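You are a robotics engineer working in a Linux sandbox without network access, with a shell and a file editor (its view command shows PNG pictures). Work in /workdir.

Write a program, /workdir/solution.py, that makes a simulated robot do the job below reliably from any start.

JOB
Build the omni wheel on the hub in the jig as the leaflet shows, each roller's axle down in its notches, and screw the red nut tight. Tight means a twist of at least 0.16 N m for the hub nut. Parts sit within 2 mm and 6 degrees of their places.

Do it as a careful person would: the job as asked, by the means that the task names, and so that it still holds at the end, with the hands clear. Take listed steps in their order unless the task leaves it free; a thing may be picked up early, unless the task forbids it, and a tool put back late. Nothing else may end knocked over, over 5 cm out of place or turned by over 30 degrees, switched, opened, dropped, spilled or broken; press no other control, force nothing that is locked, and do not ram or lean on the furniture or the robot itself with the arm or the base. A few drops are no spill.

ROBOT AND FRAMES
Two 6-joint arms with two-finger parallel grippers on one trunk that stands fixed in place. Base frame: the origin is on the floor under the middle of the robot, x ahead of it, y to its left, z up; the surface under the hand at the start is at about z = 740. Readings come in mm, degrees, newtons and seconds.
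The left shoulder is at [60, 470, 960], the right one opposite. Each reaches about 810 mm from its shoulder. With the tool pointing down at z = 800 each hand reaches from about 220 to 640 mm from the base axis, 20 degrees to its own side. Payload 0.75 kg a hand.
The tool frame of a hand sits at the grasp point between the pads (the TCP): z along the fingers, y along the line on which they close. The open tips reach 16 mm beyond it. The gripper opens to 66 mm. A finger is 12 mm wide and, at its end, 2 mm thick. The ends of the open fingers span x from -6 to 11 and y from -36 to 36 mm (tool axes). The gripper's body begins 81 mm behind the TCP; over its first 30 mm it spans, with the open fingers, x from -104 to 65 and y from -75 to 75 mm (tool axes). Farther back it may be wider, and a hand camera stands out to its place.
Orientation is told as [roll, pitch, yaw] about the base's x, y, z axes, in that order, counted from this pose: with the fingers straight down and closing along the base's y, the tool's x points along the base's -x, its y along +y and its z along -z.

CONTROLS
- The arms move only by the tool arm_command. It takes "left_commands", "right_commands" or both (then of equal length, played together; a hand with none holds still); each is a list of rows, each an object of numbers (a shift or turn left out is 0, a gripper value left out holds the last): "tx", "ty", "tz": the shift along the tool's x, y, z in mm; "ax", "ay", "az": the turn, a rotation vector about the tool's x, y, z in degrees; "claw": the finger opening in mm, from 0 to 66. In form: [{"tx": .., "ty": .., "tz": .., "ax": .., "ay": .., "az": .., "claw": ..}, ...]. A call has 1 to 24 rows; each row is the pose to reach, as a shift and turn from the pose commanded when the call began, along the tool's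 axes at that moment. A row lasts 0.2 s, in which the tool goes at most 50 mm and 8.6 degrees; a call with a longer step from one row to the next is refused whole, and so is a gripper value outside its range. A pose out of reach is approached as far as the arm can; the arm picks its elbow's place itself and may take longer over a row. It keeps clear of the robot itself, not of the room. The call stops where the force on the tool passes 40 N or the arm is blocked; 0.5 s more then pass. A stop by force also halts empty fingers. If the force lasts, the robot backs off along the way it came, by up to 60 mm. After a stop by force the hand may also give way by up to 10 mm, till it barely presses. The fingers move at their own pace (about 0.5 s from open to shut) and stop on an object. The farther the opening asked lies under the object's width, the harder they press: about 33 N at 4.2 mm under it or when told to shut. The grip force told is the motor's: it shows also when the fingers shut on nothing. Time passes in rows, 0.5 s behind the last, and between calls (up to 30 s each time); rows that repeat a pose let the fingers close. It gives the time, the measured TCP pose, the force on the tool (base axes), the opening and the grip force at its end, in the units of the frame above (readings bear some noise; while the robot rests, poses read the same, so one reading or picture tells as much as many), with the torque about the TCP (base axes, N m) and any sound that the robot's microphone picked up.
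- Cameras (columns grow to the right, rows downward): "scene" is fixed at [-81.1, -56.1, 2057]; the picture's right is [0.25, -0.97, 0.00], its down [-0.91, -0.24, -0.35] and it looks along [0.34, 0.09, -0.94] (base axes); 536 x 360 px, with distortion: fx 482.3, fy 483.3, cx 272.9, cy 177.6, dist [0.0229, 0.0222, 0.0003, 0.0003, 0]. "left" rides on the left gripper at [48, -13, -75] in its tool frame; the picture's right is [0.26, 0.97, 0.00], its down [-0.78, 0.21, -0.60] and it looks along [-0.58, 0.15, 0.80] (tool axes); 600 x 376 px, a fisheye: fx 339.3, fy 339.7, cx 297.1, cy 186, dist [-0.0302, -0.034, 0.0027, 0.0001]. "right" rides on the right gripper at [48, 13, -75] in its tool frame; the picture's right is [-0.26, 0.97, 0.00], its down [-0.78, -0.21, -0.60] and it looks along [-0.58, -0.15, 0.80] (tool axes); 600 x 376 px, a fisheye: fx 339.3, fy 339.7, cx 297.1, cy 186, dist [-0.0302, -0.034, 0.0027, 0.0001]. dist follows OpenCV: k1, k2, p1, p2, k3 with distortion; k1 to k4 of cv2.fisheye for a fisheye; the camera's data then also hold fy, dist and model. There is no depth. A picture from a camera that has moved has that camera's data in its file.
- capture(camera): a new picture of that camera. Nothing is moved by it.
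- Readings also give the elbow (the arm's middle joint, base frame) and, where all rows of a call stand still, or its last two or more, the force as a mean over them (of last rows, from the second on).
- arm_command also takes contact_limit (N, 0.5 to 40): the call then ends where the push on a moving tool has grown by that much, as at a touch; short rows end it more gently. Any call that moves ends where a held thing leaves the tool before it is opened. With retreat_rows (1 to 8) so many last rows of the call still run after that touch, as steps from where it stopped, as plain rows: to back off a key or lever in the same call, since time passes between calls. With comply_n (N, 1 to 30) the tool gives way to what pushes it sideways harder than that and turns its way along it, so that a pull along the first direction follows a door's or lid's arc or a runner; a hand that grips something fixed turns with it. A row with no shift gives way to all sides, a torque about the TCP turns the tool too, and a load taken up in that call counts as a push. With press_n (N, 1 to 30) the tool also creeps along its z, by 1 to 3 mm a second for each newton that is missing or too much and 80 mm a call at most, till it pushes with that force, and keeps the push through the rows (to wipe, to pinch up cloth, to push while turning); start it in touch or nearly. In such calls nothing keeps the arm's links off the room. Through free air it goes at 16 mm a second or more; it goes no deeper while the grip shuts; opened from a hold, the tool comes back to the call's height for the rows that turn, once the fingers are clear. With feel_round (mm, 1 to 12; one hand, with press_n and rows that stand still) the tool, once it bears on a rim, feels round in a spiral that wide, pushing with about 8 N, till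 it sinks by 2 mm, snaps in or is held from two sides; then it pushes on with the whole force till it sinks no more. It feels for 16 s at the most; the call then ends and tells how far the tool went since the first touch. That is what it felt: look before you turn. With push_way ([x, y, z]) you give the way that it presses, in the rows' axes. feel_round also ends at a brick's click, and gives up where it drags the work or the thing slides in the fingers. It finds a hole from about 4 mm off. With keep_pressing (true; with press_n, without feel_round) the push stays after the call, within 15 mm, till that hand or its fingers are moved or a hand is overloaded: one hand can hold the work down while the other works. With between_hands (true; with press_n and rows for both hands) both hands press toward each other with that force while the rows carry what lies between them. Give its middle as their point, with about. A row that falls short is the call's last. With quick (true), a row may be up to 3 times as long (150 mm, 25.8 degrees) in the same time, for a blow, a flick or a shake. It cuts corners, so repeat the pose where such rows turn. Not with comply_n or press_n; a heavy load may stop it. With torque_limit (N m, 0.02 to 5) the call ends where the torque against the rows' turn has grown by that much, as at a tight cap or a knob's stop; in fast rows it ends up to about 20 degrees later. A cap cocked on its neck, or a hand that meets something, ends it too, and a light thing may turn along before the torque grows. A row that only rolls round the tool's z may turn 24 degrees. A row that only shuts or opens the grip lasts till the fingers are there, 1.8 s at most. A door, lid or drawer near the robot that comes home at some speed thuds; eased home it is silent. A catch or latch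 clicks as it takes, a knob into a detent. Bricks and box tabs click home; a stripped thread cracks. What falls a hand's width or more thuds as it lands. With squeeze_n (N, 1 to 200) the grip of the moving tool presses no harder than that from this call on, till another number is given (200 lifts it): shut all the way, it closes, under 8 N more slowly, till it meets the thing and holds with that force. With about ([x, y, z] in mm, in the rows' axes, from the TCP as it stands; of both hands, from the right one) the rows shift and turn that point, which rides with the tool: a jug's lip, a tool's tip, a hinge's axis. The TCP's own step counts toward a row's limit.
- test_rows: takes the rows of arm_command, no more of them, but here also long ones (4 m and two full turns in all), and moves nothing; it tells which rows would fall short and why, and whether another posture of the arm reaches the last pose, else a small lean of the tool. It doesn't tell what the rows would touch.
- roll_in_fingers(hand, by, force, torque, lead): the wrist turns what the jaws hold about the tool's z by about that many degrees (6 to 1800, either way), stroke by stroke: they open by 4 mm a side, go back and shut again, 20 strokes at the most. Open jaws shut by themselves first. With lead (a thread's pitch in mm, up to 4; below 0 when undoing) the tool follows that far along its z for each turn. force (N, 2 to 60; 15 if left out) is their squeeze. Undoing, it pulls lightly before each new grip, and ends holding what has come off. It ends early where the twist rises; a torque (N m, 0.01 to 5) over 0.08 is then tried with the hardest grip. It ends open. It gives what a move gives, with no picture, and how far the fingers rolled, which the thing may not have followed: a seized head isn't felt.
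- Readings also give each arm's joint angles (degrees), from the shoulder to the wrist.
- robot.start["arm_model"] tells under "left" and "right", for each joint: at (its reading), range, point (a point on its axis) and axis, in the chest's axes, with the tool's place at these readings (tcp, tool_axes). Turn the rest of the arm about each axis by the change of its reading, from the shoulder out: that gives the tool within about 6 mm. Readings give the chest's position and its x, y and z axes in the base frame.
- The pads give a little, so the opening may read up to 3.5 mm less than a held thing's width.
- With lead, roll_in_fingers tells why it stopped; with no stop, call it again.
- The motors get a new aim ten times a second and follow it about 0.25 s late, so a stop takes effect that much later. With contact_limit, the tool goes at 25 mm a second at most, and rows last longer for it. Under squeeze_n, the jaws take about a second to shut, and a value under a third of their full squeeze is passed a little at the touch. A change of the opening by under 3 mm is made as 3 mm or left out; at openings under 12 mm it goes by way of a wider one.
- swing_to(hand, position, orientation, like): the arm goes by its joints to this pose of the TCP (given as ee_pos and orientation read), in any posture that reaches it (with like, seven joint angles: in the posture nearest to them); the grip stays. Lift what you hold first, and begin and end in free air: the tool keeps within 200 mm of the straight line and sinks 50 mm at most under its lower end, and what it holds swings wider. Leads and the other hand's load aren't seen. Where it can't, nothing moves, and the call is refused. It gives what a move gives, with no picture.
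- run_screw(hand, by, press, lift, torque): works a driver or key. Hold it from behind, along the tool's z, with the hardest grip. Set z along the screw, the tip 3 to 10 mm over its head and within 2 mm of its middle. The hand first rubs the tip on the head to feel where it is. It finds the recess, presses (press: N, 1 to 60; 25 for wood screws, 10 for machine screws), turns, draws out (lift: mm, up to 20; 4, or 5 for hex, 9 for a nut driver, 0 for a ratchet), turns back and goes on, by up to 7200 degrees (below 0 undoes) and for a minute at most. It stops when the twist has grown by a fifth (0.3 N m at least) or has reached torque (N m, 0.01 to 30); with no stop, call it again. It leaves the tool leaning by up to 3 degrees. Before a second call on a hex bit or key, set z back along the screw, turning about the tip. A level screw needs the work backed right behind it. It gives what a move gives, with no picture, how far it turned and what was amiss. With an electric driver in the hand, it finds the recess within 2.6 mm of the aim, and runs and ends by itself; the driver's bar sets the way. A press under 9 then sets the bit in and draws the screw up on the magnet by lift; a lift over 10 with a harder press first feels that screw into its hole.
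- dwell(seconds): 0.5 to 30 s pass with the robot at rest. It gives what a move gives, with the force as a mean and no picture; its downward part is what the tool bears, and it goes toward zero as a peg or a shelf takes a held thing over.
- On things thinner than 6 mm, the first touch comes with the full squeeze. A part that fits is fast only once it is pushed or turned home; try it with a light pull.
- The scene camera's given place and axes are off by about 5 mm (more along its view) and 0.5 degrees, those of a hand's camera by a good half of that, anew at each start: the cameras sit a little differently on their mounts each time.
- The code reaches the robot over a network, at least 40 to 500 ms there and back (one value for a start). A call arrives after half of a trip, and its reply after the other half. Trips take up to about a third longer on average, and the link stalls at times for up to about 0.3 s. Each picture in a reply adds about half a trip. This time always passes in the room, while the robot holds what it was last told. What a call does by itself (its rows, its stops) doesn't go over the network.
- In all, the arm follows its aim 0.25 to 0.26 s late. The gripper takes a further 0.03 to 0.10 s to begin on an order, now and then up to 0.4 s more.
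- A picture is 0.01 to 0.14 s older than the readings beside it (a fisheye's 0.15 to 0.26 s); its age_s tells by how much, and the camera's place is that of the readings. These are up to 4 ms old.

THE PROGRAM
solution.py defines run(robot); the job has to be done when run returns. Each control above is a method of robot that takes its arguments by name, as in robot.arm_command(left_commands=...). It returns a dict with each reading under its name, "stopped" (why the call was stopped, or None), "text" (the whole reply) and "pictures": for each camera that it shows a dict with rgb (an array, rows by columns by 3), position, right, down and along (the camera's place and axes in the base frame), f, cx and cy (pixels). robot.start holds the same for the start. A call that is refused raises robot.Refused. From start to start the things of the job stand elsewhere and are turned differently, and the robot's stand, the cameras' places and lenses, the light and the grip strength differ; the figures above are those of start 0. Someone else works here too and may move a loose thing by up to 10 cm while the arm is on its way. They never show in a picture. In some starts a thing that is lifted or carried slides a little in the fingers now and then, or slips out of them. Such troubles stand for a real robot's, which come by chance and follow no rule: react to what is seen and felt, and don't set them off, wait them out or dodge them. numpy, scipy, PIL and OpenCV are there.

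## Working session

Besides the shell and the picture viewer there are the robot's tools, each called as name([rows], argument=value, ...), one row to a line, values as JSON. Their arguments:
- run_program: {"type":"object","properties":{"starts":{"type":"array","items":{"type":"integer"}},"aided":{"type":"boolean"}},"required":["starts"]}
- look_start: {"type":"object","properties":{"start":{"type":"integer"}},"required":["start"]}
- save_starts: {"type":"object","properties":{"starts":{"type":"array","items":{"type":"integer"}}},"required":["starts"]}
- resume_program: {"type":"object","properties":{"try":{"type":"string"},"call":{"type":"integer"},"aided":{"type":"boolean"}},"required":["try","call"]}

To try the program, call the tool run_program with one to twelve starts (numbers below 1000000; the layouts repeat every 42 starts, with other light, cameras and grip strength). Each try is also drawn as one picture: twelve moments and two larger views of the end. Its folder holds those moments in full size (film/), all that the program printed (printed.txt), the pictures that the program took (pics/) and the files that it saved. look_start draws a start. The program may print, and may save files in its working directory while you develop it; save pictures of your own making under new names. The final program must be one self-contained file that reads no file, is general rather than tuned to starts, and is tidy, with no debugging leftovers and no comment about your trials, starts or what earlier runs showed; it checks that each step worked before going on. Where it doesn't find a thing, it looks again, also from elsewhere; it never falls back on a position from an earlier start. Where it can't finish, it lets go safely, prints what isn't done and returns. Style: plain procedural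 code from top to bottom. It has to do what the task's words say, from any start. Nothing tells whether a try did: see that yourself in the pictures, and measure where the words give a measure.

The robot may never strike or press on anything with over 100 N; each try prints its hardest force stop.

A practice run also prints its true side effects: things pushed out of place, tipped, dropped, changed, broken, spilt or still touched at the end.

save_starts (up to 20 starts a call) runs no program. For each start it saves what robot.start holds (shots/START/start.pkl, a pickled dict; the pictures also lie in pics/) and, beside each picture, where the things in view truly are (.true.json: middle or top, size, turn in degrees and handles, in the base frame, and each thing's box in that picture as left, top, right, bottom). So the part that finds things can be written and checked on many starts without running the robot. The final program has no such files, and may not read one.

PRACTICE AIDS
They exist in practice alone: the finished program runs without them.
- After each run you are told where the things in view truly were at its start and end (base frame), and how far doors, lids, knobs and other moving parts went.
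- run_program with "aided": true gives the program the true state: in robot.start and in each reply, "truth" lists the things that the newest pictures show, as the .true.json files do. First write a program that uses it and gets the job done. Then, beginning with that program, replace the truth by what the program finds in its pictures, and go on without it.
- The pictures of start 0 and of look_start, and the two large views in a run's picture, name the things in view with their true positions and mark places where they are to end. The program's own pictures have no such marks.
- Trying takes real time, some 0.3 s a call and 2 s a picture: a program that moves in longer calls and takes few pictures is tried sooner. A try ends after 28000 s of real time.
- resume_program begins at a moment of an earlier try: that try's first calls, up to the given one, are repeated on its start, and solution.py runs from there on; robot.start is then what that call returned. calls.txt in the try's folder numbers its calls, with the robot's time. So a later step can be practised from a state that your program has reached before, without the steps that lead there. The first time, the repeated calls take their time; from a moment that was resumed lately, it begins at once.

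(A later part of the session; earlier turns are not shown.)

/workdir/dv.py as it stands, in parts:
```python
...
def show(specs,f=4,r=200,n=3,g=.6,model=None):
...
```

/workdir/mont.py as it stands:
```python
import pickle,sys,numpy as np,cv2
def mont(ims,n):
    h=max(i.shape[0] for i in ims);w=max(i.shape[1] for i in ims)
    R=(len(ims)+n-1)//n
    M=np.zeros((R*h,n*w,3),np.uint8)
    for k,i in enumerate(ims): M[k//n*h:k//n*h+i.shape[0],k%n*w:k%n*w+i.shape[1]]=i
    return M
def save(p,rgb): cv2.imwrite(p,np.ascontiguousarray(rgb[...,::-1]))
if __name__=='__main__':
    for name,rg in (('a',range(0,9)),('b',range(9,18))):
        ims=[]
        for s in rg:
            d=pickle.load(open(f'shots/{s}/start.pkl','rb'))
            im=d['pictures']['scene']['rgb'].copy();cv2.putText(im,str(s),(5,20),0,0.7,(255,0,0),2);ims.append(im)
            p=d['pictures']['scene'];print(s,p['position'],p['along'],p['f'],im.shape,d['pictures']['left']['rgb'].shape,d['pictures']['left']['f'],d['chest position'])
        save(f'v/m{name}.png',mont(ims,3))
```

run_program(starts=[0,4,8,19], aided=true)

```text
start 0: the program ran to its end; ended at 737 s after 556 calls; force stops 0; side effects: none; picture: runs/015_start0/film.png
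truly, at the start (base frame, mm): notched plate middle [354.0, -203.0, 747.0], turned -7.0 degrees; star plate middle [511.0, -94.0, 748.0], turned 75.0 degrees; rubber roller middle [399.0, 320.0, 752.0], turned -122.0 degrees; rubber roller middle [576.0, 162.0, 752.0], turned 13.0 degrees; rubber roller middle [362.0, -50.0, 752.0], turned 2.0 degrees; rubber roller middle [278.0, 309.0, 752.0], turned -11.0 degrees; rubber roller middle [307.0, -5.0, 752.0], turned 162.0 degrees; rubber roller middle [418.0, 219.0, 761.0], turned 142.0 degrees; rubber roller middle [527.0, 77.0, 752.0], turned 63.0 degrees; rubber roller middle [647.0, 276.0, 752.0], turned -48.0 degrees; hub nut middle [287.0, -59.0, 747.0], turned -79.0 degrees; wheel hub middle [440.0, 30.0, 782.0], turned -90.0 degrees; parts board middle [430.0, 205.0, 746.0], turned -90.0 degrees; red lead middle [393.0, -415.0, 743.0]; red plug middle [486.0, -391.0, 746.0], turned -90.0 degrees; red plug middle [486.0, -439.0, 746.0], turned -90.0 degrees
truly, at the end (base frame, mm): notched plate middle [440.0, 30.0, 779.0], turned -89.0 degrees; star plate middle [440.0, 30.0, 795.0], turned 91.0 degrees; rubber roller middle [390.0, 29.0, 784.0], turned -179.0 degrees; rubber roller middle [474.0, 67.0, 784.0], turned 47.0 degrees; rubber roller middle [476.0, -4.0, 784.0], turned -43.0 degrees; rubber roller middle [438.0, 80.0, 784.0], turned 91.0 degrees; rubber roller middle [440.0, -20.0, 784.0], turned 92.0 degrees; rubber roller middle [405.0, -6.0, 784.0], turned 47.0 degrees; rubber roller middle [489.0, 31.0, 784.0], turned 1.0 degrees; rubber roller middle [403.0, 64.0, 784.0], turned 136.0 degrees; hub nut middle [287.0, -59.0, 747.0], turned -79.0 degrees; wheel hub middle [440.0, 30.0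, 782.0], turned -90.0 degrees; parts board middle [430.0, 205.0, 746.0], turned -90.0 degrees; leaflet middle [732.0, -52.0, 873.0], turned -86.0 degrees; red plug middle [486.0, -391.0, 746.0], turned -90.0 degrees
ck 1 call 22 t 53
ck 2 call 67 t 118
ck 3 call 110 t 186
ck 4 call 146 t 236
ck 5 call 253 t 361
ck 6 call 291 t 407
ck 7 call 330 t 459
ck 8 call 401 t 540
ck 9 call 445 t 606
ck 10 call 516 t 688
ck 11 call 556 t 736

start 4: the program ran to its end; ended at 542 s after 427 calls; force stops 0; side effects: none; picture: runs/015_start4/film.png
truly, at the start (base frame, mm): notched plate middle [325.0, -338.0, 747.0], turned -77.0 degrees; star plate middle [480.0, -360.0, 748.0], turned 0.0 degrees; rubber roller middle [417.0, -17.0, 761.0], turned -78.0 degrees; rubber roller middle [339.0, -211.0, 752.0], turned -53.0 degrees; rubber roller middle [565.0, -257.0, 752.0], turned -76.0 degrees; rubber roller middle [281.0, -138.0, 752.0], turned 177.0 degrees; rubber roller middle [565.0, -139.0, 752.0], turned -16.0 degrees; rubber roller middle [482.0, 134.0, 752.0], turned -146.0 degrees; rubber roller middle [386.0, 132.0, 752.0], turned 83.0 degrees; rubber roller middle [579.0, -10.0, 752.0], turned -6.0 degrees; hub nut middle [340.0, -94.0, 747.0], turned -124.0 degrees; parts board middle [409.0, 24.0, 746.0], turned -90.0 degrees; wheel hub middle [440.0, -170.0, 782.0], turned -90.0 degrees; leaflet middle [732.0, -117.0, 873.0], turned -82.0 degrees; red plug middle [486.0, -591.0, 746.0], turned -90.0 degrees
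truly, at the end (base frame, mm): notched plate middle [440.0, -170.0, 779.0], turned -92.0 degrees; star plate middle [480.0, -360.0, 748.0], turned 0.0 degrees; rubber roller middle [417.0, -17.0, 761.0], turned -78.0 degrees; rubber roller middle [339.0, -211.0, 752.0], turned -53.0 degrees; rubber roller middle [475.0, -136.0, 784.0], turned -137.0 degrees; rubber roller middle [281.0, -138.0, 752.0], turned 177.0 degrees; rubber roller middle [404.0, -205.0, 784.0], turned -137.0 degrees; rubber roller middle [489.0, -172.0, 784.0], turned 178.0 degrees; rubber roller middle [406.0, -134.0, 784.0], turned -47.0 degrees; rubber roller middle [579.0, -10.0, 752.0], turned -6.0 degrees; hub nut middle [340.0, -94.0, 747.0], turned -124.0 degrees; wheel hub middle [440.0, -170.0, 782.0], turned -91.0 degrees; parts board middle [409.0, 24.0, 746.0], turned -90.0 degrees; leaflet middle [732.0, -117.0, 873.0], turned -82.0 degrees; red plug middle [486.0, -591.0, 746.0], turned -90.0 degrees
ck 1 call 20 t 47
ck 2 call 64 t 98
ck 3 call 102 t 139
ck 4 call 175 t 220
ck 5 call 219 t 286
Traceback (most recent call last):
  File "solution.py", line 1335, in dev_run
    try: body(Rob(robot))
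         ~~~~^^^^^^^^^^^^
  File "solution.py", line 1355, in body
    steps[k]();checkpoint(k+1)
    ~~~~~~~~^^
  File "solution.py", line 1252, in mount_roller
    bring(ROLLER, [seat for seat in seats if all(norm(seat[:3, 3] - place) > 10 for place in taken)], seat_roller)
    ~~~~~^^^^^^^^^^^^^^^^^^^^^^^^^^^^^^^^^^^^^^^^^^^^^^^^^^^^^^^^^^^^^^^^^^^^^^^^^^^^^^^^^^^^^^^^^^^^^^^^^^^^^^^^^
  File "solution.py", line 1228, in bring
    raise Trouble("a %s would not go into place" % model.name)
<run_path>.Trouble: a roller would not go into place

start 8: the program ran to its end; ended at 270 s after 198 calls; force stops 1, the hardest at 40 N; side effects: omni seats is still touched; picture: runs/015_start8/film.png
truly, at the start (base frame, mm): notched plate middle [287.0, -245.0, 747.0], turned 32.0 degrees; star plate middle [489.0, -96.0, 748.0], turned -155.0 degrees; rubber roller middle [366.0, 195.0, 761.0], turned 24.0 degrees; rubber roller middle [530.0, 160.0, 752.0], turned 175.0 degrees; rubber roller middle [461.0, 244.0, 761.0], turned -73.0 degrees; rubber roller middle [362.0, 364.0, 752.0], turned 84.0 degrees; rubber roller middle [297.0, 102.0, 752.0], turned 143.0 degrees; rubber roller middle [209.0, 95.0, 752.0], turned 153.0 degrees; rubber roller middle [543.0, 218.0, 752.0], turned 6.0 degrees; rubber roller middle [448.0, 361.0, 752.0], turned 54.0 degrees; hub nut middle [467.0, 109.0, 747.0], turned -173.0 degrees; wheel hub middle [390.0, 80.0, 782.0], turned -90.0 degrees; parts board middle [364.0, 239.0, 746.0], turned -88.0 degrees; red plug middle [436.0, -341.0, 746.0], turned -90.0 degrees; red lead middle [343.0, -365.0, 743.0]; leaflet middle [689.0, 152.0, 873.0], turned -88.0 degrees
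truly, at the end (base frame, mm): notched plate middle [546.0, 170.0, 774.0], turned 98.0 degrees; star plate middle [489.0, -96.0, 748.0], turned -155.0 degrees; rubber roller middle [366.0, 195.0, 761.0], turned 24.0 degrees; rubber roller middle [508.0, 200.0, 786.0], turned -37.0 degrees; rubber roller middle [297.0, 102.0, 752.0], turned 143.0 degrees; rubber roller middle [209.0, 95.0, 752.0], turned 153.0 degrees; rubber roller middle [448.0, 361.0, 752.0], turned 54.0 degrees; hub nut middle [467.0, 109.0, 747.0], turned -173.0 degrees; leaflet middle [693.0, 152.0, 873.0], turned -88.0 degrees; wheel hub middle [390.0, 80.0, 782.0], turned -90.0 degrees; parts board middle [364.0, 239.0, 746.0], turned -88.0 degrees; black lead middle [338.0, -470.0, 743.0]; black plug middle [437.0, -494.0, 746.0], turned -90.0 degrees; red lead middle [343.0, -365.0, 743.0]; black plug middle [437.0, -446.0, 746.0], turned -90.0 degrees; red plug middle [436.0, -389.0, 746.0], turned -90.0 degrees
ck 1 call 21 t 47
ck 2 call 75 t 112
Traceback (most recent call last):
  File "solution.py", line 1335, in dev_run
    try: body(Rob(robot))
         ~~~~^^^^^^^^^^^^
  File "solution.py", line 1355, in body
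    steps[k]();checkpoint(k+1)
    ~~~~~~~~^^
  File "solution.py", line 1252, in mount_roller
    bring(ROLLER, [seat for seat in seats if all(norm(seat[:3, 3] - place) > 10 for place in taken)], seat_roller)
    ~~~~~^^^^^^^^^^^^^^^^^^^^^^^^^^^^^^^^^^^^^^^^^^^^^^^^^^^^^^^^^^^^^^^^^^^^^^^^^^^^^^^^^^^^^^^^^^^^^^^^^^^^^^^^^
  File "solution.py", line 1228, in bring
    raise Trouble("a %s would not go into place" % model.name)
<run_path>.Trouble: a roller would not go into place

start 19: the program ran to its end; ended at 918 s after 797 calls; force stops 0; side effects: none; picture: runs/015_start19/film.png
truly, at the start (base frame, mm): notched plate middle [318.0, -191.0, 747.0], turned -96.0 degrees; star plate middle [474.0, -242.0, 748.0], turned -87.0 degrees; rubber roller middle [390.0, 249.0, 752.0], turned -90.0 degrees; rubber roller middle [510.0, -62.0, 752.0], turned -36.0 degrees; rubber roller middle [300.0, 214.0, 761.0], turned -18.0 degrees; rubber roller middle [342.0, 120.0, 761.0], turned -141.0 degrees; rubber roller middle [317.0, -11.0, 752.0], turned 89.0 degrees; rubber roller middle [514.0, 123.0, 752.0], turned -158.0 degrees; rubber roller middle [449.0, 83.0, 761.0], turned 82.0 degrees; rubber roller middle [515.0, 258.0, 752.0], turned -159.0 degrees; hub nut middle [373.0, -335.0, 747.0], turned -82.0 degrees; parts board middle [337.0, 151.0, 746.0], turned -93.0 degrees; wheel hub middle [390.0, -20.0, 782.0], turned -90.0 degrees
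truly, at the end (base frame, mm): notched plate middle [390.0, -20.0, 779.0], turned -90.0 degrees; star plate middle [474.0, -242.0, 748.0], turned -87.0 degrees; rubber roller middle [341.0, -21.0, 784.0], turned -180.0 degrees; rubber roller middle [440.0, -20.0, 784.0], turned 0.0 degrees; rubber roller middle [295.0, 180.0, 761.0], turned 171.0 degrees; rubber roller middle [355.0, 15.0, 784.0], turned 135.0 degrees; rubber roller middle [355.0, -55.0, 784.0], turned 45.0 degrees; rubber roller middle [391.0, -70.0, 784.0], turned 90.0 degrees; rubber roller middle [391.0, 30.0, 784.0], turned 90.0 degrees; rubber roller middle [426.0, 15.0, 784.0], turned -135.0 degrees; hub nut middle [373.0, -335.0, 747.0], turned -82.0 degrees; parts board middle [338.0, 149.0, 746.0], turned -93.0 degrees; wheel hub middle [390.0, -20.0, 782.0], turned -90.0 degrees; leaflet middle [688.0, 4.0, 873.0], turned -99.0 degrees
ck 1 call 22 t 48
ck 2 call 112 t 138
ck 3 call 225 t 262
ck 4 call 298 t 338
ck 5 call 336 t 383
ck 6 call 419 t 478
ck 7 call 490 t 543
ck 8 call 526 t 577
Traceback (most recent call last):
  File "solution.py", line 1335, in dev_run
    try: body(Rob(robot))
         ~~~~^^^^^^^^^^^^
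  File "solution.py", line 1355, in body
    steps[k]();checkpoint(k+1)
    ~~~~~~~~^^
  File "solution.py", line 1252, in mount_roller
    bring(ROLLER, [seat for seat in seats if all(norm(seat[:3, 3] - place) > 10 for place in taken)], seat_roller)
    ~~~~~^^^^^^^^^^^^^^^^^^^^^^^^^^^^^^^^^^^^^^^^^^^^^^^^^^^^^^^^^^^^^^^^^^^^^^^^^^^^^^^^^^^^^^^^^^^^^^^^^^^^^^^^^
  File "solution.py", line 1228, in bring
    raise Trouble("a %s would not go into place" % model.name)
<run_path>.Trouble: a roller would not go into place
```

```bash
cd /workdir; for s in 0 4 8 19; do echo "== $s"; grep -h "RELEASE\|check_roller\|plan_move\|put_down\|!!\|seat_plate\|checkpoint" runs/015_start$s/log.txt | sed 's/check_roller \. //; s/<\[[^>]*>//g' | cut -c1-130 | grep -v checkpoint; done
```

```text
== 0
  25    61 plan_move notched plate[ 352. -204.  740.] [.] -> plan(right 2.5 g82 )
  44    90 seat_plate notched plate[ 350. -204.  764.] plan(right 2.5 g82 )
  73   135 plan_move roller[641. 275. 752.] [8] -> plan(left 0.5 g7 )
 107   182  RELEASE [-0.6  0.5  2.3] axle [0.  0.1] inhand [ 2.8  0.1 12.3]
 110   186  roller[402.  65. 782.]  -> True
 113   194 plan_move roller[523.  77. 752.] [7] -> plan(left 0.5 g5 )
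 143   232  RELEASE [-0.2  0.1  1.2] axle [-0.3 -0.5] inhand [ 2.9  0.2 11.6]
 146   236  roller[487.  28. 782.]  -> True
 149   242 plan_move roller[275. 309. 752.] [6] -> plan(left 0.2 g8 )
 181   281  RELEASE [-0.3 -0.2  1.5] axle [0.9 0.4] inhand [ 3.3 -0.  10.4]
 184   285  roller[436.  79. 786.]  -> False
 184   285 plan_move roller[436.  79. 786.] [6] -> plan(left 0.1 g8 )
 215   318  RELEASE [ 0.1 -0.4  1.5] axle [ 0.1 -0.1] inhand [ 0.6  0.1 15.5]
 218   322  roller[436.  79. 786.]  -> False
 218   322 plan_move roller[436.  79. 786.] [6] -> plan(left 0.1 g8 )
 250   357  RELEASE [0.4 0.1 1.1] axle [ 0.4 -0.4] inhand [-0.1  0.  16. ]
 253   361  roller[437.  79. 782.]  -> True
 255   365 plan_move roller[397. 318. 752.] [5] -> plan(left -0.0 g8 )
 288   403  RELEASE [0.1 0.6 1.1] axle [ 0.4 -0.2] inhand [ 1.9  0.  10.2]
 291   407  roller[387.  30. 782.]  -> True
 294   412 plan_move roller[413. 221. 761.] [4] -> plan(left 0.3 g7 )
 327   455  RELEASE [0.2 0.4 0.8] axle [0.8 0.3] inhand [ 3.6  0.  11.6]
 330   459  roller[401.  -6. 782.]  -> True
 330   459 plan_move roller[573. 161. 752.] [3] -> plan(left 6.0 g6 )
 362   496  RELEASE [0.1 0.  1.8] axle [-0.5  0.9] inhand [ 4.7 -0.1  9.5]
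 365   500  roller[472.  64. 784.]  -> False
 365   500 plan_move roller[472.  64. 784.] [3] -> plan(left 0.0 g7 )
 398   536  RELEASE [ 1.6 -1.6  3. ] axle [-0.2  0.3] inhand [-0.4 -0.1 12.8]
 401   540  roller[472.  64. 782.]  -> True
 403   544 plan_move roller[304.  -8. 752.] [. .] -> plan(right 0.7 g8 )
 442   602  RELEASE [ 0.3 -0.8  1.2] axle [-0.   0.1] inhand [ 1.8 -0.1  7.9]
 445   606  roller[436. -21. 782.]  -> True
 445   606 plan_move roller[360. -53. 752.] [.] -> plan(right 0.5 g5 )
 478   646  RELEASE [-0.1  0.4  1.3] axle [-0.3  0.8] inhand [ 3.9  0.1 10.4]
 481   649  roller[470.  -7. 786.]  -> False
 481   649 plan_move roller[470.  -7. 786.] [.] -> plan(right 0.4 g5 )
 513   684  RELEASE [-0.7 -0.1  1.7] axle [-0.1  0.4] inhand [ 1.   0.4 15.3]
 516   688  roller[471.  -7. 782.]  -> True
 518   690 plan_move star plate[505. -96. 740.] [.] -> plan(right 1.2 g101 )
 536   714 seat_plate star plate[507. -97. 761.] plan(right 1.2 g101 )
== 4
  23    54 plan_move notched plate[ 330. -350.  740.] [.] -> plan(right 1.1 g48 )
  41    76 seat_plate notched plate[ 330. -351.  765.] plan(right 1.1 g48 )
  66   101 plan_move roller[ 569. -269.  752.] [8] -> plan(right -0.1 g8 )
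  99   136  RELEASE [-0.   0.3  1.6] axle [ 0.5 -0.2] inhand [ 4.5  0.1 10.2]
 102   139  roller[ 480. -145.  782.]  -> True
 105   144 plan_move roller[ 569. -149.  752.] [7] -> plan(right 0.3 g7 )
 136   175  RELEASE [-0.1  0.3  1.4] axle [0.6 0.6] inhand [ 5.1 -0.  10.2]
 139   179  roller[ 494. -183.  790.]  -> False
 139   179 plan_move roller[ 494. -183.  790.] [7] -> plan(right 0.1 g8 )
 172   217  RELEASE [0.  0.2 1.5] axle [0.4 0.3] inhand [3.8 0.1 9.1]
 175   220  roller[ 410. -216.  782.]  -> True
 178   228 plan_move roller[390. 123. 752.] [6] -> plan(left 4.5 g7 )
 216   283  RELEASE [-3.   0.4  5.6] axle [1.2 0.3] inhand [ 2.8 -0.1 11.3]
 219   286  roller[ 409. -146.  782.]  -> True
 222   294 plan_move roller[481. 121. 752.] [5] -> plan(left 4.3 g5 )
 253   328  RELEASE [-1.9 -0.2  3.4] axle [ 0.7 -0. ] inhand [ 4.4  0.  11.1]
 256   332  roller[ 442. -130.  786.]  -> False
 256   332 plan_move roller[ 442. -130.  786.] [5] -> plan(right 1.4 g8 )
 292   384 put_down right 
 305   405 plan_move roller[ 446. -130.  786.] [5] -> plan(right 0.0 g8 )
 309   411 plan_move roller[ 473. -146.  786.] [5] -> plan(right 2.9 g8 )
 313   420 plan_move roller[ 449. -128.  786.] [5] -> plan(right 14.2 g17 None)
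 317   428 plan_move roller[ 446. -130.  786.] [5] -> plan(right 0.0 g8 )
 352   465  RELEASE [-0.3  0.4  3.7] axle [-0.2 -0.6] inhand [2.5 0.  9.2]
 355   468  roller[ 495. -180.  786.]  -> False
 355   468 plan_move roller[ 495. -180.  786.] [5] -> plan(right 0.1 g8 )
 385   498  RELEASE [-0.2  0.4  1.2] axle [-0.4 -0.4] inhand [ 1.8 -0.1 16.5]
 388   502  roller[ 494. -182.  787.]  -> False
 388   502 plan_move roller[ 494. -182.  787.] [5] -> plan(right 0.1 g8 )
 424   539  RELEASE [-0.5 -0.   1.9] axle [ 0.3 -0.2] inhand [ 1.1 -0.  11.2]
 427   542  roller[ 494. -181.  785.]  -> False
== 8
  24    56 plan_move notched plate[ 298. -231.  740.] [.] -> plan(right 3.4 g164 )
  44    83 seat_plate notched plate[ 296. -228.  762.] plan(right 3.4 g164 )
  81   128 plan_move roller[370. 375. 752.] [8] -> plan(left -0.1 g8 )
 116   163  RELEASE [ 0.9 -0.3  3.3] axle [0.4 0.3] inhand [ 0.8 -0.  11.7]
 119   166  roller[436.  57. 787.]  -> False
 119   166 plan_move roller[436.  57. 787.] [8] -> plan(left 0.2 g8 )
 152   193  RELEASE [ 0.9  0.5 -2.6] axle [-0.2  0.1] inhand [4.1 0.1 8.1]
 155   197  roller[435.  58. 782.]  -> False
 158   205 plan_move roller[470. 257. 761.] [8] -> plan(left 0.0 g8 )
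 162   211 plan_move roller[477. 257. 761.] [8] -> plan(left 0.0 g8 )
 175   225 plan_move roller[480. 257. 761.] [8] -> plan(left 0.0 g7 )
 179   231 plan_move roller[484. 254. 761.] [8] -> plan(left 0.0 g8 )
 189   252 plan_move roller[553. 171. 752.] [8] -> plan(left 5.3 g17 None)
 195   262 plan_move roller[604. 172. 752.] [8] -> plan(left 17.4 g17 None)
 196   268  !! arm_command stopped in row 15 (left hand): the force on the tool passed its limit at 40 N (the readings are from af
== 19
  26    58 plan_move notched plate[ 326. -204.  740.] [.] -> plan(right 1.0 g104 )
  44    79 seat_plate notched plate[ 324. -204.  764.] plan(right 1.0 g104 )
  70   102 plan_move notched plate[400. -32. 775.] [.] -> plan(right 1.0 g104 )
  88   118 seat_plate notched plate[399. -33. 796.] plan(right 1.0 g104 )
 119   157 plan_move roller[329. -19. 752.] [8] -> plan(left 0.6 g6 )
 149   184  RELEASE [-0.   0.4  1.6] axle [1.6 1. ] inhand [ 4.3 -0.1 10.9]
 152   187  roller[367. -70. 780.]  -> False
 152   187 plan_move roller[367. -70. 780.] [8] -> plan(right 2.0 g8 )
 187   229  RELEASE [ 0.3 -0.2  2.2] axle [0.6 0.9] inhand [3.2 0.  9.9]
 190   232  roller[364. -68. 787.]  -> False
 190   232 plan_move roller[364. -68. 787.] [8] -> plan(right 0.2 g8 )
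 222   259  RELEASE [ 1.8 -0.7  0.1] axle [-0.3 -0.1] inhand [ 4.4  0.  13.1]
 225   262  roller[365. -68. 782.]  -> True
 231   279 plan_move roller[456.  66. 752.] [7] -> plan(left 2.1 g8 )
 261   305  RELEASE [-0.1  0.2  1.4] axle [-0.2 -0.6] inhand [ 2.4 -0.1  8.7]
 264   308  roller[398.  18. 786.]  -> False
 264   308 plan_move roller[398.  18. 786.] [7] -> plan(left 0.1 g8 )
 295   334  RELEASE [-0.3 -0.1  1.3] axle [-0.1 -0.4] inhand [-1.   0.  16.6]
 298   338  roller[400.  18. 782.]  -> True
 303   354 plan_move roller[521. -74. 752.] [6] -> plan(right 0.4 g6 )
 333   380  RELEASE [-0.2 -0.3  1.6] axle [1.2 0.4] inhand [ 4.   0.1 10.5]
 336   383  roller[450. -32. 782.]  -> True
 342   398 plan_move roller[396. 235. 752.] [5] -> plan(left 0.0 g8 )
 373   430 put_down left 
 385   446 plan_move roller[397. 235. 752.] [5] -> plan(left 0.0 g8 )
 416   476  RELEASE [0.4 0.4 1. ] axle [ 0.5 -0.2] inhand [ 2.6 -0.   9.9]
 419   478  roller[350. -32. 782.]  -> True
 422   483 plan_move roller[521. 238. 752.] [4] -> plan(left 0.1 g7 )
 454   512  RELEASE [-0.1 -0.2  1.5] axle [1.5 0.1] inhand [ 4.4 -0.1 13.3]
 457   515  roller[435.   4. 785.]  -> False
 457   515 plan_move roller[435.   4. 785.] [4] -> plan(left 0.1 g7 )
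 487   540  RELEASE [ 0.  -0.5  0.7] axle [ 0.5 -0.1] inhand [-1.5  0.1 17. ]
 490   543  roller[435.   3. 782.]  -> True
 492   546 plan_move roller[349. 112. 761.] [3] -> plan(left 0.2 g8 )
 523   574  RELEASE [-0.4  0.4  2.4] axle [ 1.2 -1.4] inhand [ 3.2 -0.  12.1]
 526   577  roller[365.   3. 782.]  -> True
 529   585 plan_move roller[521. 107. 752.] [. .] -> plan(left 5.1 g4 )
 533   592 plan_move roller[560. 137. 752.] [. .] -> plan(left 5.2 g4 )
 567   623  RELEASE [2.2 0.8 4.1] axle [0.8 1. ] inhand [ 4. -0. 12.]
 570   626  roller[403. -83. 781.]  -> False
 570   626 plan_move roller[403. -83. 781.] [. .] -> plan(right 2.3 g7 )
 606   671 put_down right 
 623   707 plan_move roller[306. 195. 761.] [. .] -> plan(left 5.0 g12 )
 652   748 put_down left 
 662   761 plan_move roller[306. 189. 761.] [. .] -> plan(left 5.1 g12 )
 698   796 put_down left 
 707   809 plan_move roller[302. 181. 761.] [. .] -> plan(left 9.0 g12 )
 721   824 put_down left 
 731   836 plan_move roller[302. 171. 761.] [. .] -> plan(left 9.0 g12 )
 745   850 put_down left 
 755   862 plan_move roller[303. 160. 761.] [. .] -> plan(right 7.9 g1 )
 786   904 put_down right 
```

```bash
cd /workdir; sed -n '/ 119  /,$p' runs/015_start8/log.txt | grep -v "nudge" | cut -c1-150 | head -60;  python3 -c "
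from dv import *
show([('015_start8',k) for k in (119,155,158)]+[('015_start4',139),('015_start4',256),('015_start19',570)],f=2,r=200)
"
```

```text
 119   166  fit notched plate #119 213 0.46 d [ 3.2 -1.6 -0. ] own [ 3.2 -1.5 -0. ] rot [-2.4 -2.5  0. ]
 119   166   fit roller #119 44 0.86 d [ 1.  -1.3  4.8] own [ 1.6 -0.2  4.8] rot [ 0.3 -0.   0.3]
 119   166  check_roller . roller[436.  57. 787.] <[435.   58.4 782.2] y-46.4 t0.1> -> False
 119   166 -> False
 119   166 locate roller
 119   166 -> roller[436.  57. 787.]
 119   166 plan_move roller[436.  57. 787.] [8] -> plan(left 0.2 g8 <[435.   58.4 782.2] y-46.4 t0.1>)
 119   166 take roller[436.  57. 787.] plan(left 0.2 g8 <[435.   58.4 782.2] y-46.4 t0.1>)
 120   168  travel left <[429.2  58.8 853.1] y43.8 t5.0> err [ 0.4  1.4 -2. ] [ 0.2  0.2 -0. ] j [-50.  62.  38.   1.  82.  85.] True
 121   168  fit roller #121 45 0.85 d [ 1.9 -1.3 -1.7] own [-2.1 -0.4 -1.9] rot [-0.9 -0.  -0. ]
 122   169  travel left <[432.3  55.5 828.1] y43.9 t5.2> err [ 0.1  1.7 -1.6] [0.1 0.4 0. ] j [-50.  65.  38.   1.  80.  85.] True
 123   169  fit roller #123 44 0.86 d [-1.5  1.5  0.2] own [ 2.1 -0.   0.4] rot [ 0.1 -0.  -0.1]
 127   173  glide left [ 3.3  0.  15.3] [436.7  57.2 783.1] [ 0.1 -0.  -1. ] 6 -> 5.6
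 129   174  glide left [ 3.3  0.  15.3] [436.7  57.2 783.1] [ 0.1 -0.  -1. ] 0.3 -> 0.7
 130   176  set_claw left 0 -> None
 131   178  move_straight left [ 0.  0. 25.] -> True
 132   178  fit roller #132 40 0.65 d [0.7 0.7 0.8] own [-0.1 -1.   0.8] rot [-0.2 -0.  -0.1]
 132   178 -> True
 132   178 seat_roller roller[435.  60. 808.] plan(left 0.2 g8 <[435.   58.4 782.2] y-46.4 t0.1>)
 132   178  hover left <[432.1  55.6 790.4] y43.7 t0.5> 31
 133   180   travel left <[432.1  55.6 833.4] y43.7 t0.5> err [-0.9  0.6 -2.1] [0.5 0.2 0.1] j [-49.  71.  24.  -0.  93.  86.] True
 134   180   fit notched plate #134 362 0.86 d [ 3.  -2.4 -1.2] own [ 3.1 -2.3 -1.2] rot [-3.4 -3.8  0.2]
 134   180   fit roller #134 38 0.61 d [-0.  -0.1 -0.1] own [-0.   0.1 -0.1] rot [0.1 0.  0.1]
 135   182   travel left <[432.1  55.7 821.5] y43.6 t0.5> err [1.3 0.4 1.1] [ 0.1 -0.1 -0. ] j [-49.  65.  38.   1.  80.  85.] True
 136   182   fit notched plate #136 343 0.84 d [ 0.1  0.1 -0.7] own [ 0.1  0.1 -0.7] rot [ 0. -0. -0.]
 136   182   fit roller #136 43 0.69 d [0.  0.1 0.2] own [ 0.1 -0.1  0.2] rot [ 0.3 -0.  -0.1]
 136   182  -> <[435.   58.4 782.2] y133.6 t0.1>
 140   185  glide left [4.1 0.  8.1] [435.   58.4 782.2] [-0. -0. -1.] 21 -> 21.5
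 141   185  fit notched plate #141 334 0.88 d [-0.3 -0.2  0.1] own [-0.3 -0.2  0.1] rot [-0.1 -0.1 -0. ]
 141   185  fit roller #141 40 0.65 d [0. 0. 0.] own [-0. -0.  0.] rot [ 0.1 -0.  -0.1]
 144   188  glide left [4.1 0.1 8.1] [435.   58.4 782.2] [-0. -0. -1.] 14 -> 13.6
 151   193  glide left [4.1 0.1 8.1] [435.   58.4 782.2] [-0. -0. -1.] 0.5 -> -2.6
 152   193  fit notched plate #152 146 0.46 d [0.3 0.4 0.6] own [0.3 0.4 0.6] rot [2.6 2.1 0.1]
 152   193  RELEASE [ 0.9  0.5 -2.6] axle [-0.2  0.1] inhand [4.1 0.1 8.1]
 152   193  let_go left
 153   195   set_claw left 29.0 -> None
 154   197   move_straight left [-0.1 -0.  30. ] -> True
 155   197  fit notched plate #155 75 0.17 d [ 1.5  0.5 -1. ] own [ 1.5  0.5 -1. ] rot [0.1 1.1 0.7]
 155   197   fit roller #155 21 0.34 d [ 0.2 -4.5  5.8] own [ 3.4 -2.9  5.8] rot [-0.6 -0.   7.3]
 155   197  check_roller . roller[435.  58. 782.] <[435.   58.4 782.2] y-46.4 t0.1> -> False
 155   197 -> False
 155   197 locate roller
 157   205  travel left <[467.6 265.7 825.9] y150.0 t5.0> err [ 0.9 -1.   1. ] [-0.1 -0.2 -0.3] j [-29.  39.  85.   1.  52.  -1.] True
 158   205  fit roller #158 37 0.60 d [-4.  -4.9 -5.2] own [-3.7  5.2 -5.2] rot [0.6 0.  0.1]
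 158   205  fit roller #158 45 0.73 d [-3.7 -4.9  1.1] own [-3.7 -4.9  1.1] rot [0.5 0.  5.5]
 158   205 -> roller[470. 257. 761.]
 158   205 plan_move roller[470. 257. 761.] [8] -> plan(left 0.0 g8 <[435.   58.4 782.2] y-46.4 t0.1>)
 158   205 take roller[470. 257. 761.] plan(left 0.0 g8 <[435.   58.4 782.2] y-46.4 t0.1>)
 159   208  travel left <[473.8 258.1 827.3] y-164.9 t0.6> err [-2.1  1.1 -0.9] [ 0.1  0.2 -0.3] j [-29.  44.  77.   1.  61. -46.] True
 160   208  fit roller #160 26 0.42 d [-3.4  5.7  0.1] own [-6.4 -1.8  0.1] rot [-0.4 -0.  -0.7]
 160   208 -> False
 160   208 locate roller
 161   211  travel left <[463.6 260.8 825.9] y150.0 t5.0> err [ 2.9 -0.6  1.5] [-0.1 -0.1  0.2] j [-30.  40.  85.   2.  52.  -2.] True
 162   211  fit roller #162 33 0.53 d [  6.9  -0.1 -12.9] own [  2.    6.8 -12.8] rot [-0.1  0.  -1.3]
 162   211 -> roller[477. 257. 761.]
 162   211 plan_move roller[477. 257. 761.] [8] -> plan(left 0.0 g8 <[435.   58.4 782.2] y-46.4 t0.1>)
 162   211 take roller[477. 257. 761.] plan(left 0.0 g8 <[435.   58.4 782.2] y-46.4 t0.1>)
 163   214  travel left <[480.9 257.9 827.3] y-166.2 t0.7> err [-2.7  0.7 -2.5] [ 0.3  0.3 -0.4] j [-29.  47.  76.   1.  60. -44.] True
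 164   214  fit roller #164 40 0.65 d [-5.4  4.4  3.3] own [-5.6 -4.2  3.2] rot [-1.2 -0.   3.2]
 165   216  travel left <[476.  262.7 802.2] y-162.9 t1.9> err [ 1.9 -2.2  3.7] [-0.2 -0.2 -0.3] j [-28.  48.  76.  -0.  58. -46.] True
```

View /workdir/v/a.png

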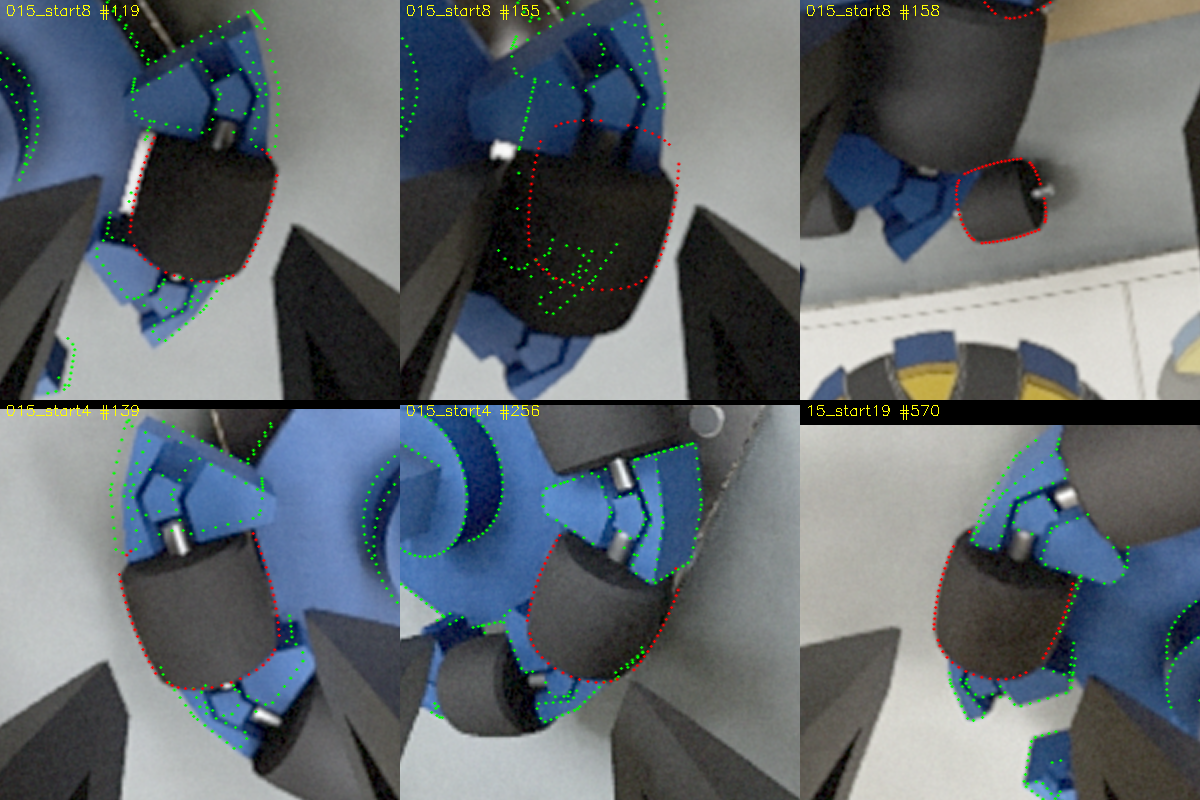

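```bash
cd /workdir; f(){ awk -v a=$2 -v b=$3 '$1>=a && $1<=b' runs/$1/log.txt | grep -v "${4:-nudge}" | cut -c1-165; }; f 015_start19 44 70 xxx; f 015_start19 355 373;  f 015_start19 638 652; f 015_start19 712 722; f 015_start4 276 292
```

```text
  44    79  fit notched plate #44 552 0.89 d [0.2 0.3 1.2] own [0.2 0.3 1.2] rot [0.3 0.1 0. ]
  44    79 -> True
  44    79 seat_plate notched plate[ 324. -204.  764.] plan(right 1.0 g104 <[400.  -32.2 771.4] y0.2 t0.1>)
  45    82  travel right <[401.1 -30.7 845.7] y-130.0 t0.5> err [-0.  -0.9 -0.1] [-0.1 -0.   0. ] j [56. 61. 41. -5. 77.  4.] True
  46    82  fit notched plate #46 560 0.91 d [ 0. -0. -0.] own [ 0. -0. -0.] rot [0. 0. 0.]
  47    83   nudge [ 0.7  0.6 -3.5] got [ 1.1 -0.3 -4.2] F 3.1 off 
  48    84   nudge [ 0.   0.8 -3.5] got [-1.   0.7 -4.7] F 2.1 off 
  49    84   nudge [ 0.7  0.4 -3.5] got [ 0.1  0.3 -4.4] F 1.2 off 
  50    85   nudge [ 0.6  0.2 -3.5] got [ 1.   1.2 -1.8] F 2.3 off 
  51    86   nudge [-0.  -0.5 -3.5] got [ 1.3  0.8 -1.7] F 2.8 off 
  52    87   nudge [-0.7 -0.8 -3.5] got [-0.3 -0.7 -3.3] F 2.3 off 
  53    88   nudge [-0.6 -0.6 -2.9] got [-1.2 -1.8 -5. ] F 1.8 off 
  53    88  glide right [ 1.8  0.  19.1] [400.  -32.2 771.4] [-0. -0. -1.] 31.8 -> 29.7
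  54    88   nudge [ 0.   0.  -3.5] got [ 0.7  0.4 -1.1] F 3.5 off 
  55    89   nudge [-0.   0.  -3.5] got [ 0.1  0.  -3.1] F 3.1 off 
  56    90   nudge [-0.   0.  -3.5] got [-0.1  0.1 -4.2] F 4.2 off 
  57    91   nudge [-0.   0.  -3.5] got [ 0.2 -0.1 -3.3] F 3.8 off 
  58    92   nudge [-0.   0.  -3.5] got [-0.3 -0.2 -4.5] F 2.1 off 
  59    92   nudge [-0.   0.  -3.5] got [ 0.2  0.2 -2.8] F 2.5 off 
  60    93   nudge [-0.   0.  -3.5] got [-0.1  0.2 -2.7] F 3.5 off 
  61    94   nudge [-0.   0.  -3.5] got [ 0.  -0.2 -4. ] F 3.2 off 
  62    95   nudge [-0.   0.  -3.5] got [ 0.2  0.3 -1.4] F 7.1 off 
  63    96   nudge [-0.   0.  -2.1] got [ 0.1  0.1 -0.4] F 10.9 off 
  64    97   nudge [-0.  -0.  -1.7] got [ 0.1  0.1 -0.1] F 12.2 off 
  65    98   nudge [-0.  -0.  -1.6] got [0. 0. 0.] F 13.8 off 
  66    98   nudge [-0.  -0.  -1.6] got [0.1 0.1 0. ] F 16.3 off 
  67    99   nudge [ 0.   0.  10.8] got [-0.3 -0.1  0.1] F 2.8 off 
  67    99  glide right [ 1.8  0.  19.1] [400.  -32.2 771.4] [-0. -0. -1.] 0.5 -> 2.2
  67    99  let_go right 10
  68   100   set_claw right 43.6 -> None
  69   102   move_straight right [-0.2  0.1 30. ] -> True
  70   102  fit notched plate #70 536 0.90 d [-0.4  0.5  1.7] own [-0.3  0.5  1.7] rot [ 0.2 -0.1 -0. ]
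  70   102 -> False
  70   102 locate notched plate
  70   102 -> notched plate[400. -32. 775.]
  70   102 plan_move notched plate[400. -32. 775.] [.] -> plan(right 1.0 g104 <[400.  -32.2 771.4] y0.2 t0.1>)
  70   102 rehearse plan(right 1.0 g104 <[400.  -32.2 771.4] y0.2 t0.1>)
 355   411  fit roller #355 44 0.71 d [ 0.3 -0.  -0.3] own [ 0.   0.3 -0.3] rot [0.6 0.  0.2]
 355   411 -> True
 355   411 seat_roller roller[395. 234. 776.] plan(left 0.0 g8 <[350.  -32.3 782.3] y-179.8 t0.1>)
 355   411  hover left <[350.  -37.  793.6] y90.4 t1.0> 31
 357   417   travel left <[350.  -37.  836.6] y90.4 t1.0> err [-2.3  1.2 -1.8] [0.7 0.2 0.3] j [-59.  65.  34.  -2.  83.  31.] True
 358   417   fit notched plate #358 416 0.85 d [-1.6  3.7 -1.9] own [-1.5  3.7 -1.8] rot [1.1 0.4 0.4]
 358   417   fit roller #358 48 0.77 d [-0.   0.1  0.1] own [ 0.  -0.1  0.1] rot [ 0.7 -0.   0.1]
 359   419   travel left <[350.  -37.3 824.4] y90.3 t1.7> err [0.2 0.1 0.4] [ 0.2 -0.   0.1] j [-59.  68.  33.  -1.  84.  31.] True
 360   419   fit notched plate #360 433 0.88 d [0.1 0.3 0.3] own [0.1 0.3 0.3] rot [-0. -0.  0.]
 360   419   fit roller #360 47 0.76 d [0.  0.1 0.1] own [-0.  -0.1  0.1] rot [0.4 0.  0.1]
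 360   419  -> <[350.  -32.3 782.3] y-179.8 t0.1>
 363   422  glide left [ 4.7 -0.  11.1] [350.  -32.3 782.3] [-0. -0. -1.] 21 -> 21.4
 364   422  fit notched plate #364 412 0.87 d [-0.1  0.  -0.5] own [-0.1  0.  -0.5] rot [0.  0.1 0.1]
 364   422  fit roller #364 38 0.61 d [-0.  -0.  -0.1] own [ 0.   0.  -0.1] rot [-0.3  0.  -0. ]
 368   425  glide left [ 4.6 -0.  11.2] [350.  -32.3 782.3] [-0. -0. -1.] 14 -> 14.3
 372   428  glide left [ 4.6 -0.  11.2] [350.  -32.3 782.3] [-0. -0. -1.] 0.5 -> 9.3
 373   430  move_straight left [ 0.  0. 25.] -> True
 373   430 -> False
 373   430 put_down left <[395.9 235.3 752. ] y92.0 t0.6>
 642   740   travel left <[395.3 -80.3 836.3] y3.1 t18.0> err [ 0.   0.6 -0.5] [0.  0.2 0.4] j [-60.  67.  33.   7.  68. 116.] True
 643   740   fit notched plate #643 279 0.80 d [-0.2 -2.5 -0.2] own [-0.2 -2.5 -0.2] rot [-0.3  0.1  1.4]
 643   740   fit roller #643 37 0.66 d [ 0.1 -0.5 -2.9] own [-0.  -0.1 -2.9] rot [0.2 0.  0.2]
 644   742   travel left <[395.2 -79.8 827.1] y2.9 t18.1> err [-0.6  0.8 -2.3] [ 0.5  0.3 -0. ] j [-60.  69.  32.   7.  67. 115.] True
 645   742   fit notched plate #645 244 0.82 d [-0.4  1.4 -3.6] own [-0.4  1.4 -3.6] rot [ 0.3 -0.1 -0.8]
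 645   742   fit roller #645 39 0.70 d [-0.1 -0.1 -0.2] own [-0.   0.1 -0.2] rot [-0.   0.   0.2]
 645   742  -> <[400.2 -82.1 782.4] y90.2 t10.1>
 651   748  glide left [ 1.   0.  14.9] [400.2 -82.1 782.4] [-0. -0. -1.] 21 -> 25.4
 652   748  fit notched plate #652 147 0.45 d [ 0.6 -1.  -0. ] own [ 0.6 -1.  -0. ] rot [-0.9  0.3  0. ]
 652   748 -> False
 652   748 put_down left <[305.7 195.5 761. ] y165.0 t1.4>
 716   819  glide left [ 3.3  0.  15.3] [300.8 186.8 757.1] [ 0.1  0.3 -1. ] 6 -> 6.0
 718   820  glide left [ 3.3  0.  15.3] [300.8 186.8 757.1] [ 0.1  0.3 -1. ] 0.3 -> 0.6
 719   822  set_claw left 0 -> None
 720   824  move_straight left [ 0.  0. 25.] -> True
 721   824  fit roller #721 24 0.39 d [0.4 2.5 2.8] own [ 0.2 -2.2  3. ] rot [-0.7 -0.  -0.2]
 721   824  fit roller #721 45 0.70 d [1.1 5.  2.3] own [ 0.1 -4.9  2.7] rot [ 1.1  0.  -0.3]
 721   824 -> True
 721   824 seat_roller roller[302. 189. 786.] plan(left 9.0 g12 <[400.2 -82.1 782.4] y-89.8 t0.1>)
 721   824 -> False
 721   824 put_down left <[301.5 181.4 761. ] y166.4 t3.7>
 722   826  travel left <[299.1 170.7 784.9] y76.6 t18.1> err [-1.1  2.5 -1.8] [ 0.   0.4 -0. ] j [-57.  45.  89.  15.  67.  39.] True
 277   368   travel right <[ 494.7 -178.2  837. ] y-89.7 t0.5> err [-0.1  0.5 -2.7] [-0.1  0.1 -0. ] j [ 36.  53.  58.  -3.  68. -59.] True
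 278   368   fit notched plate #278 335 0.91 d [ 0.4  1.5 -1.4] own [ 0.4  1.5 -1.4] rot [-0.   0.4 -0.4]
 278   368   fit roller #278 50 0.81 d [ 0.   0.  -0.2] own [ 0.   0.  -0.2] rot [-0.2  0.   0.2]
 279   371   travel right <[ 494.7 -178.2  825.2] y-89.9 t0.3> err [-1.4  0.4 -2.9] [-0.3  0.5  0.1] j [ 36.  54.  58.  -2.  67. -59.] True
 280   371   fit notched plate #280 332 0.92 d [ 0.6  0.3 -0.4] own [ 0.6  0.3 -0.4] rot [ 0.1 -0.1  0. ]
 280   371   fit roller #280 47 0.76 d [-0.1 -0.2  0.3] own [-0.1 -0.2  0.3] rot [ 0.4 -0.   0.2]
 280   371  -> <[ 494.8 -180.4  782.4] y0.3 t0.1>
 283   374  glide right [ 2.3  0.1 11.5] [ 494.8 -180.4  782.4] [-0. -0. -1.] 21 -> 21.5
 284   374  fit notched plate #284 317 0.90 d [-3.  -1.3 -0.7] own [-3.  -1.3 -0.7] rot [-0.2  0.6 -0. ]
 284   374  fit roller #284 48 0.77 d [ 0.1  0.2 -0.3] own [ 0.1  0.2 -0.3] rot [-0.2 -0.  -0.2]
 287   378  glide right [ 2.1 -0.  11.8] [ 494.8 -180.4  782.4] [-0. -0. -1.] 14 -> 14.1
 291   382  glide right [ 2.1 -0.  11.8] [ 494.8 -180.4  782.4] [-0. -0. -1.] 0.5 -> 12.2
 292   384  move_straight right [ 0.  0. 25.] -> True
 292   384 -> False
 292   384 put_down right <[ 441.7 -129.6  786.3] y89.0 t0.6>
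```

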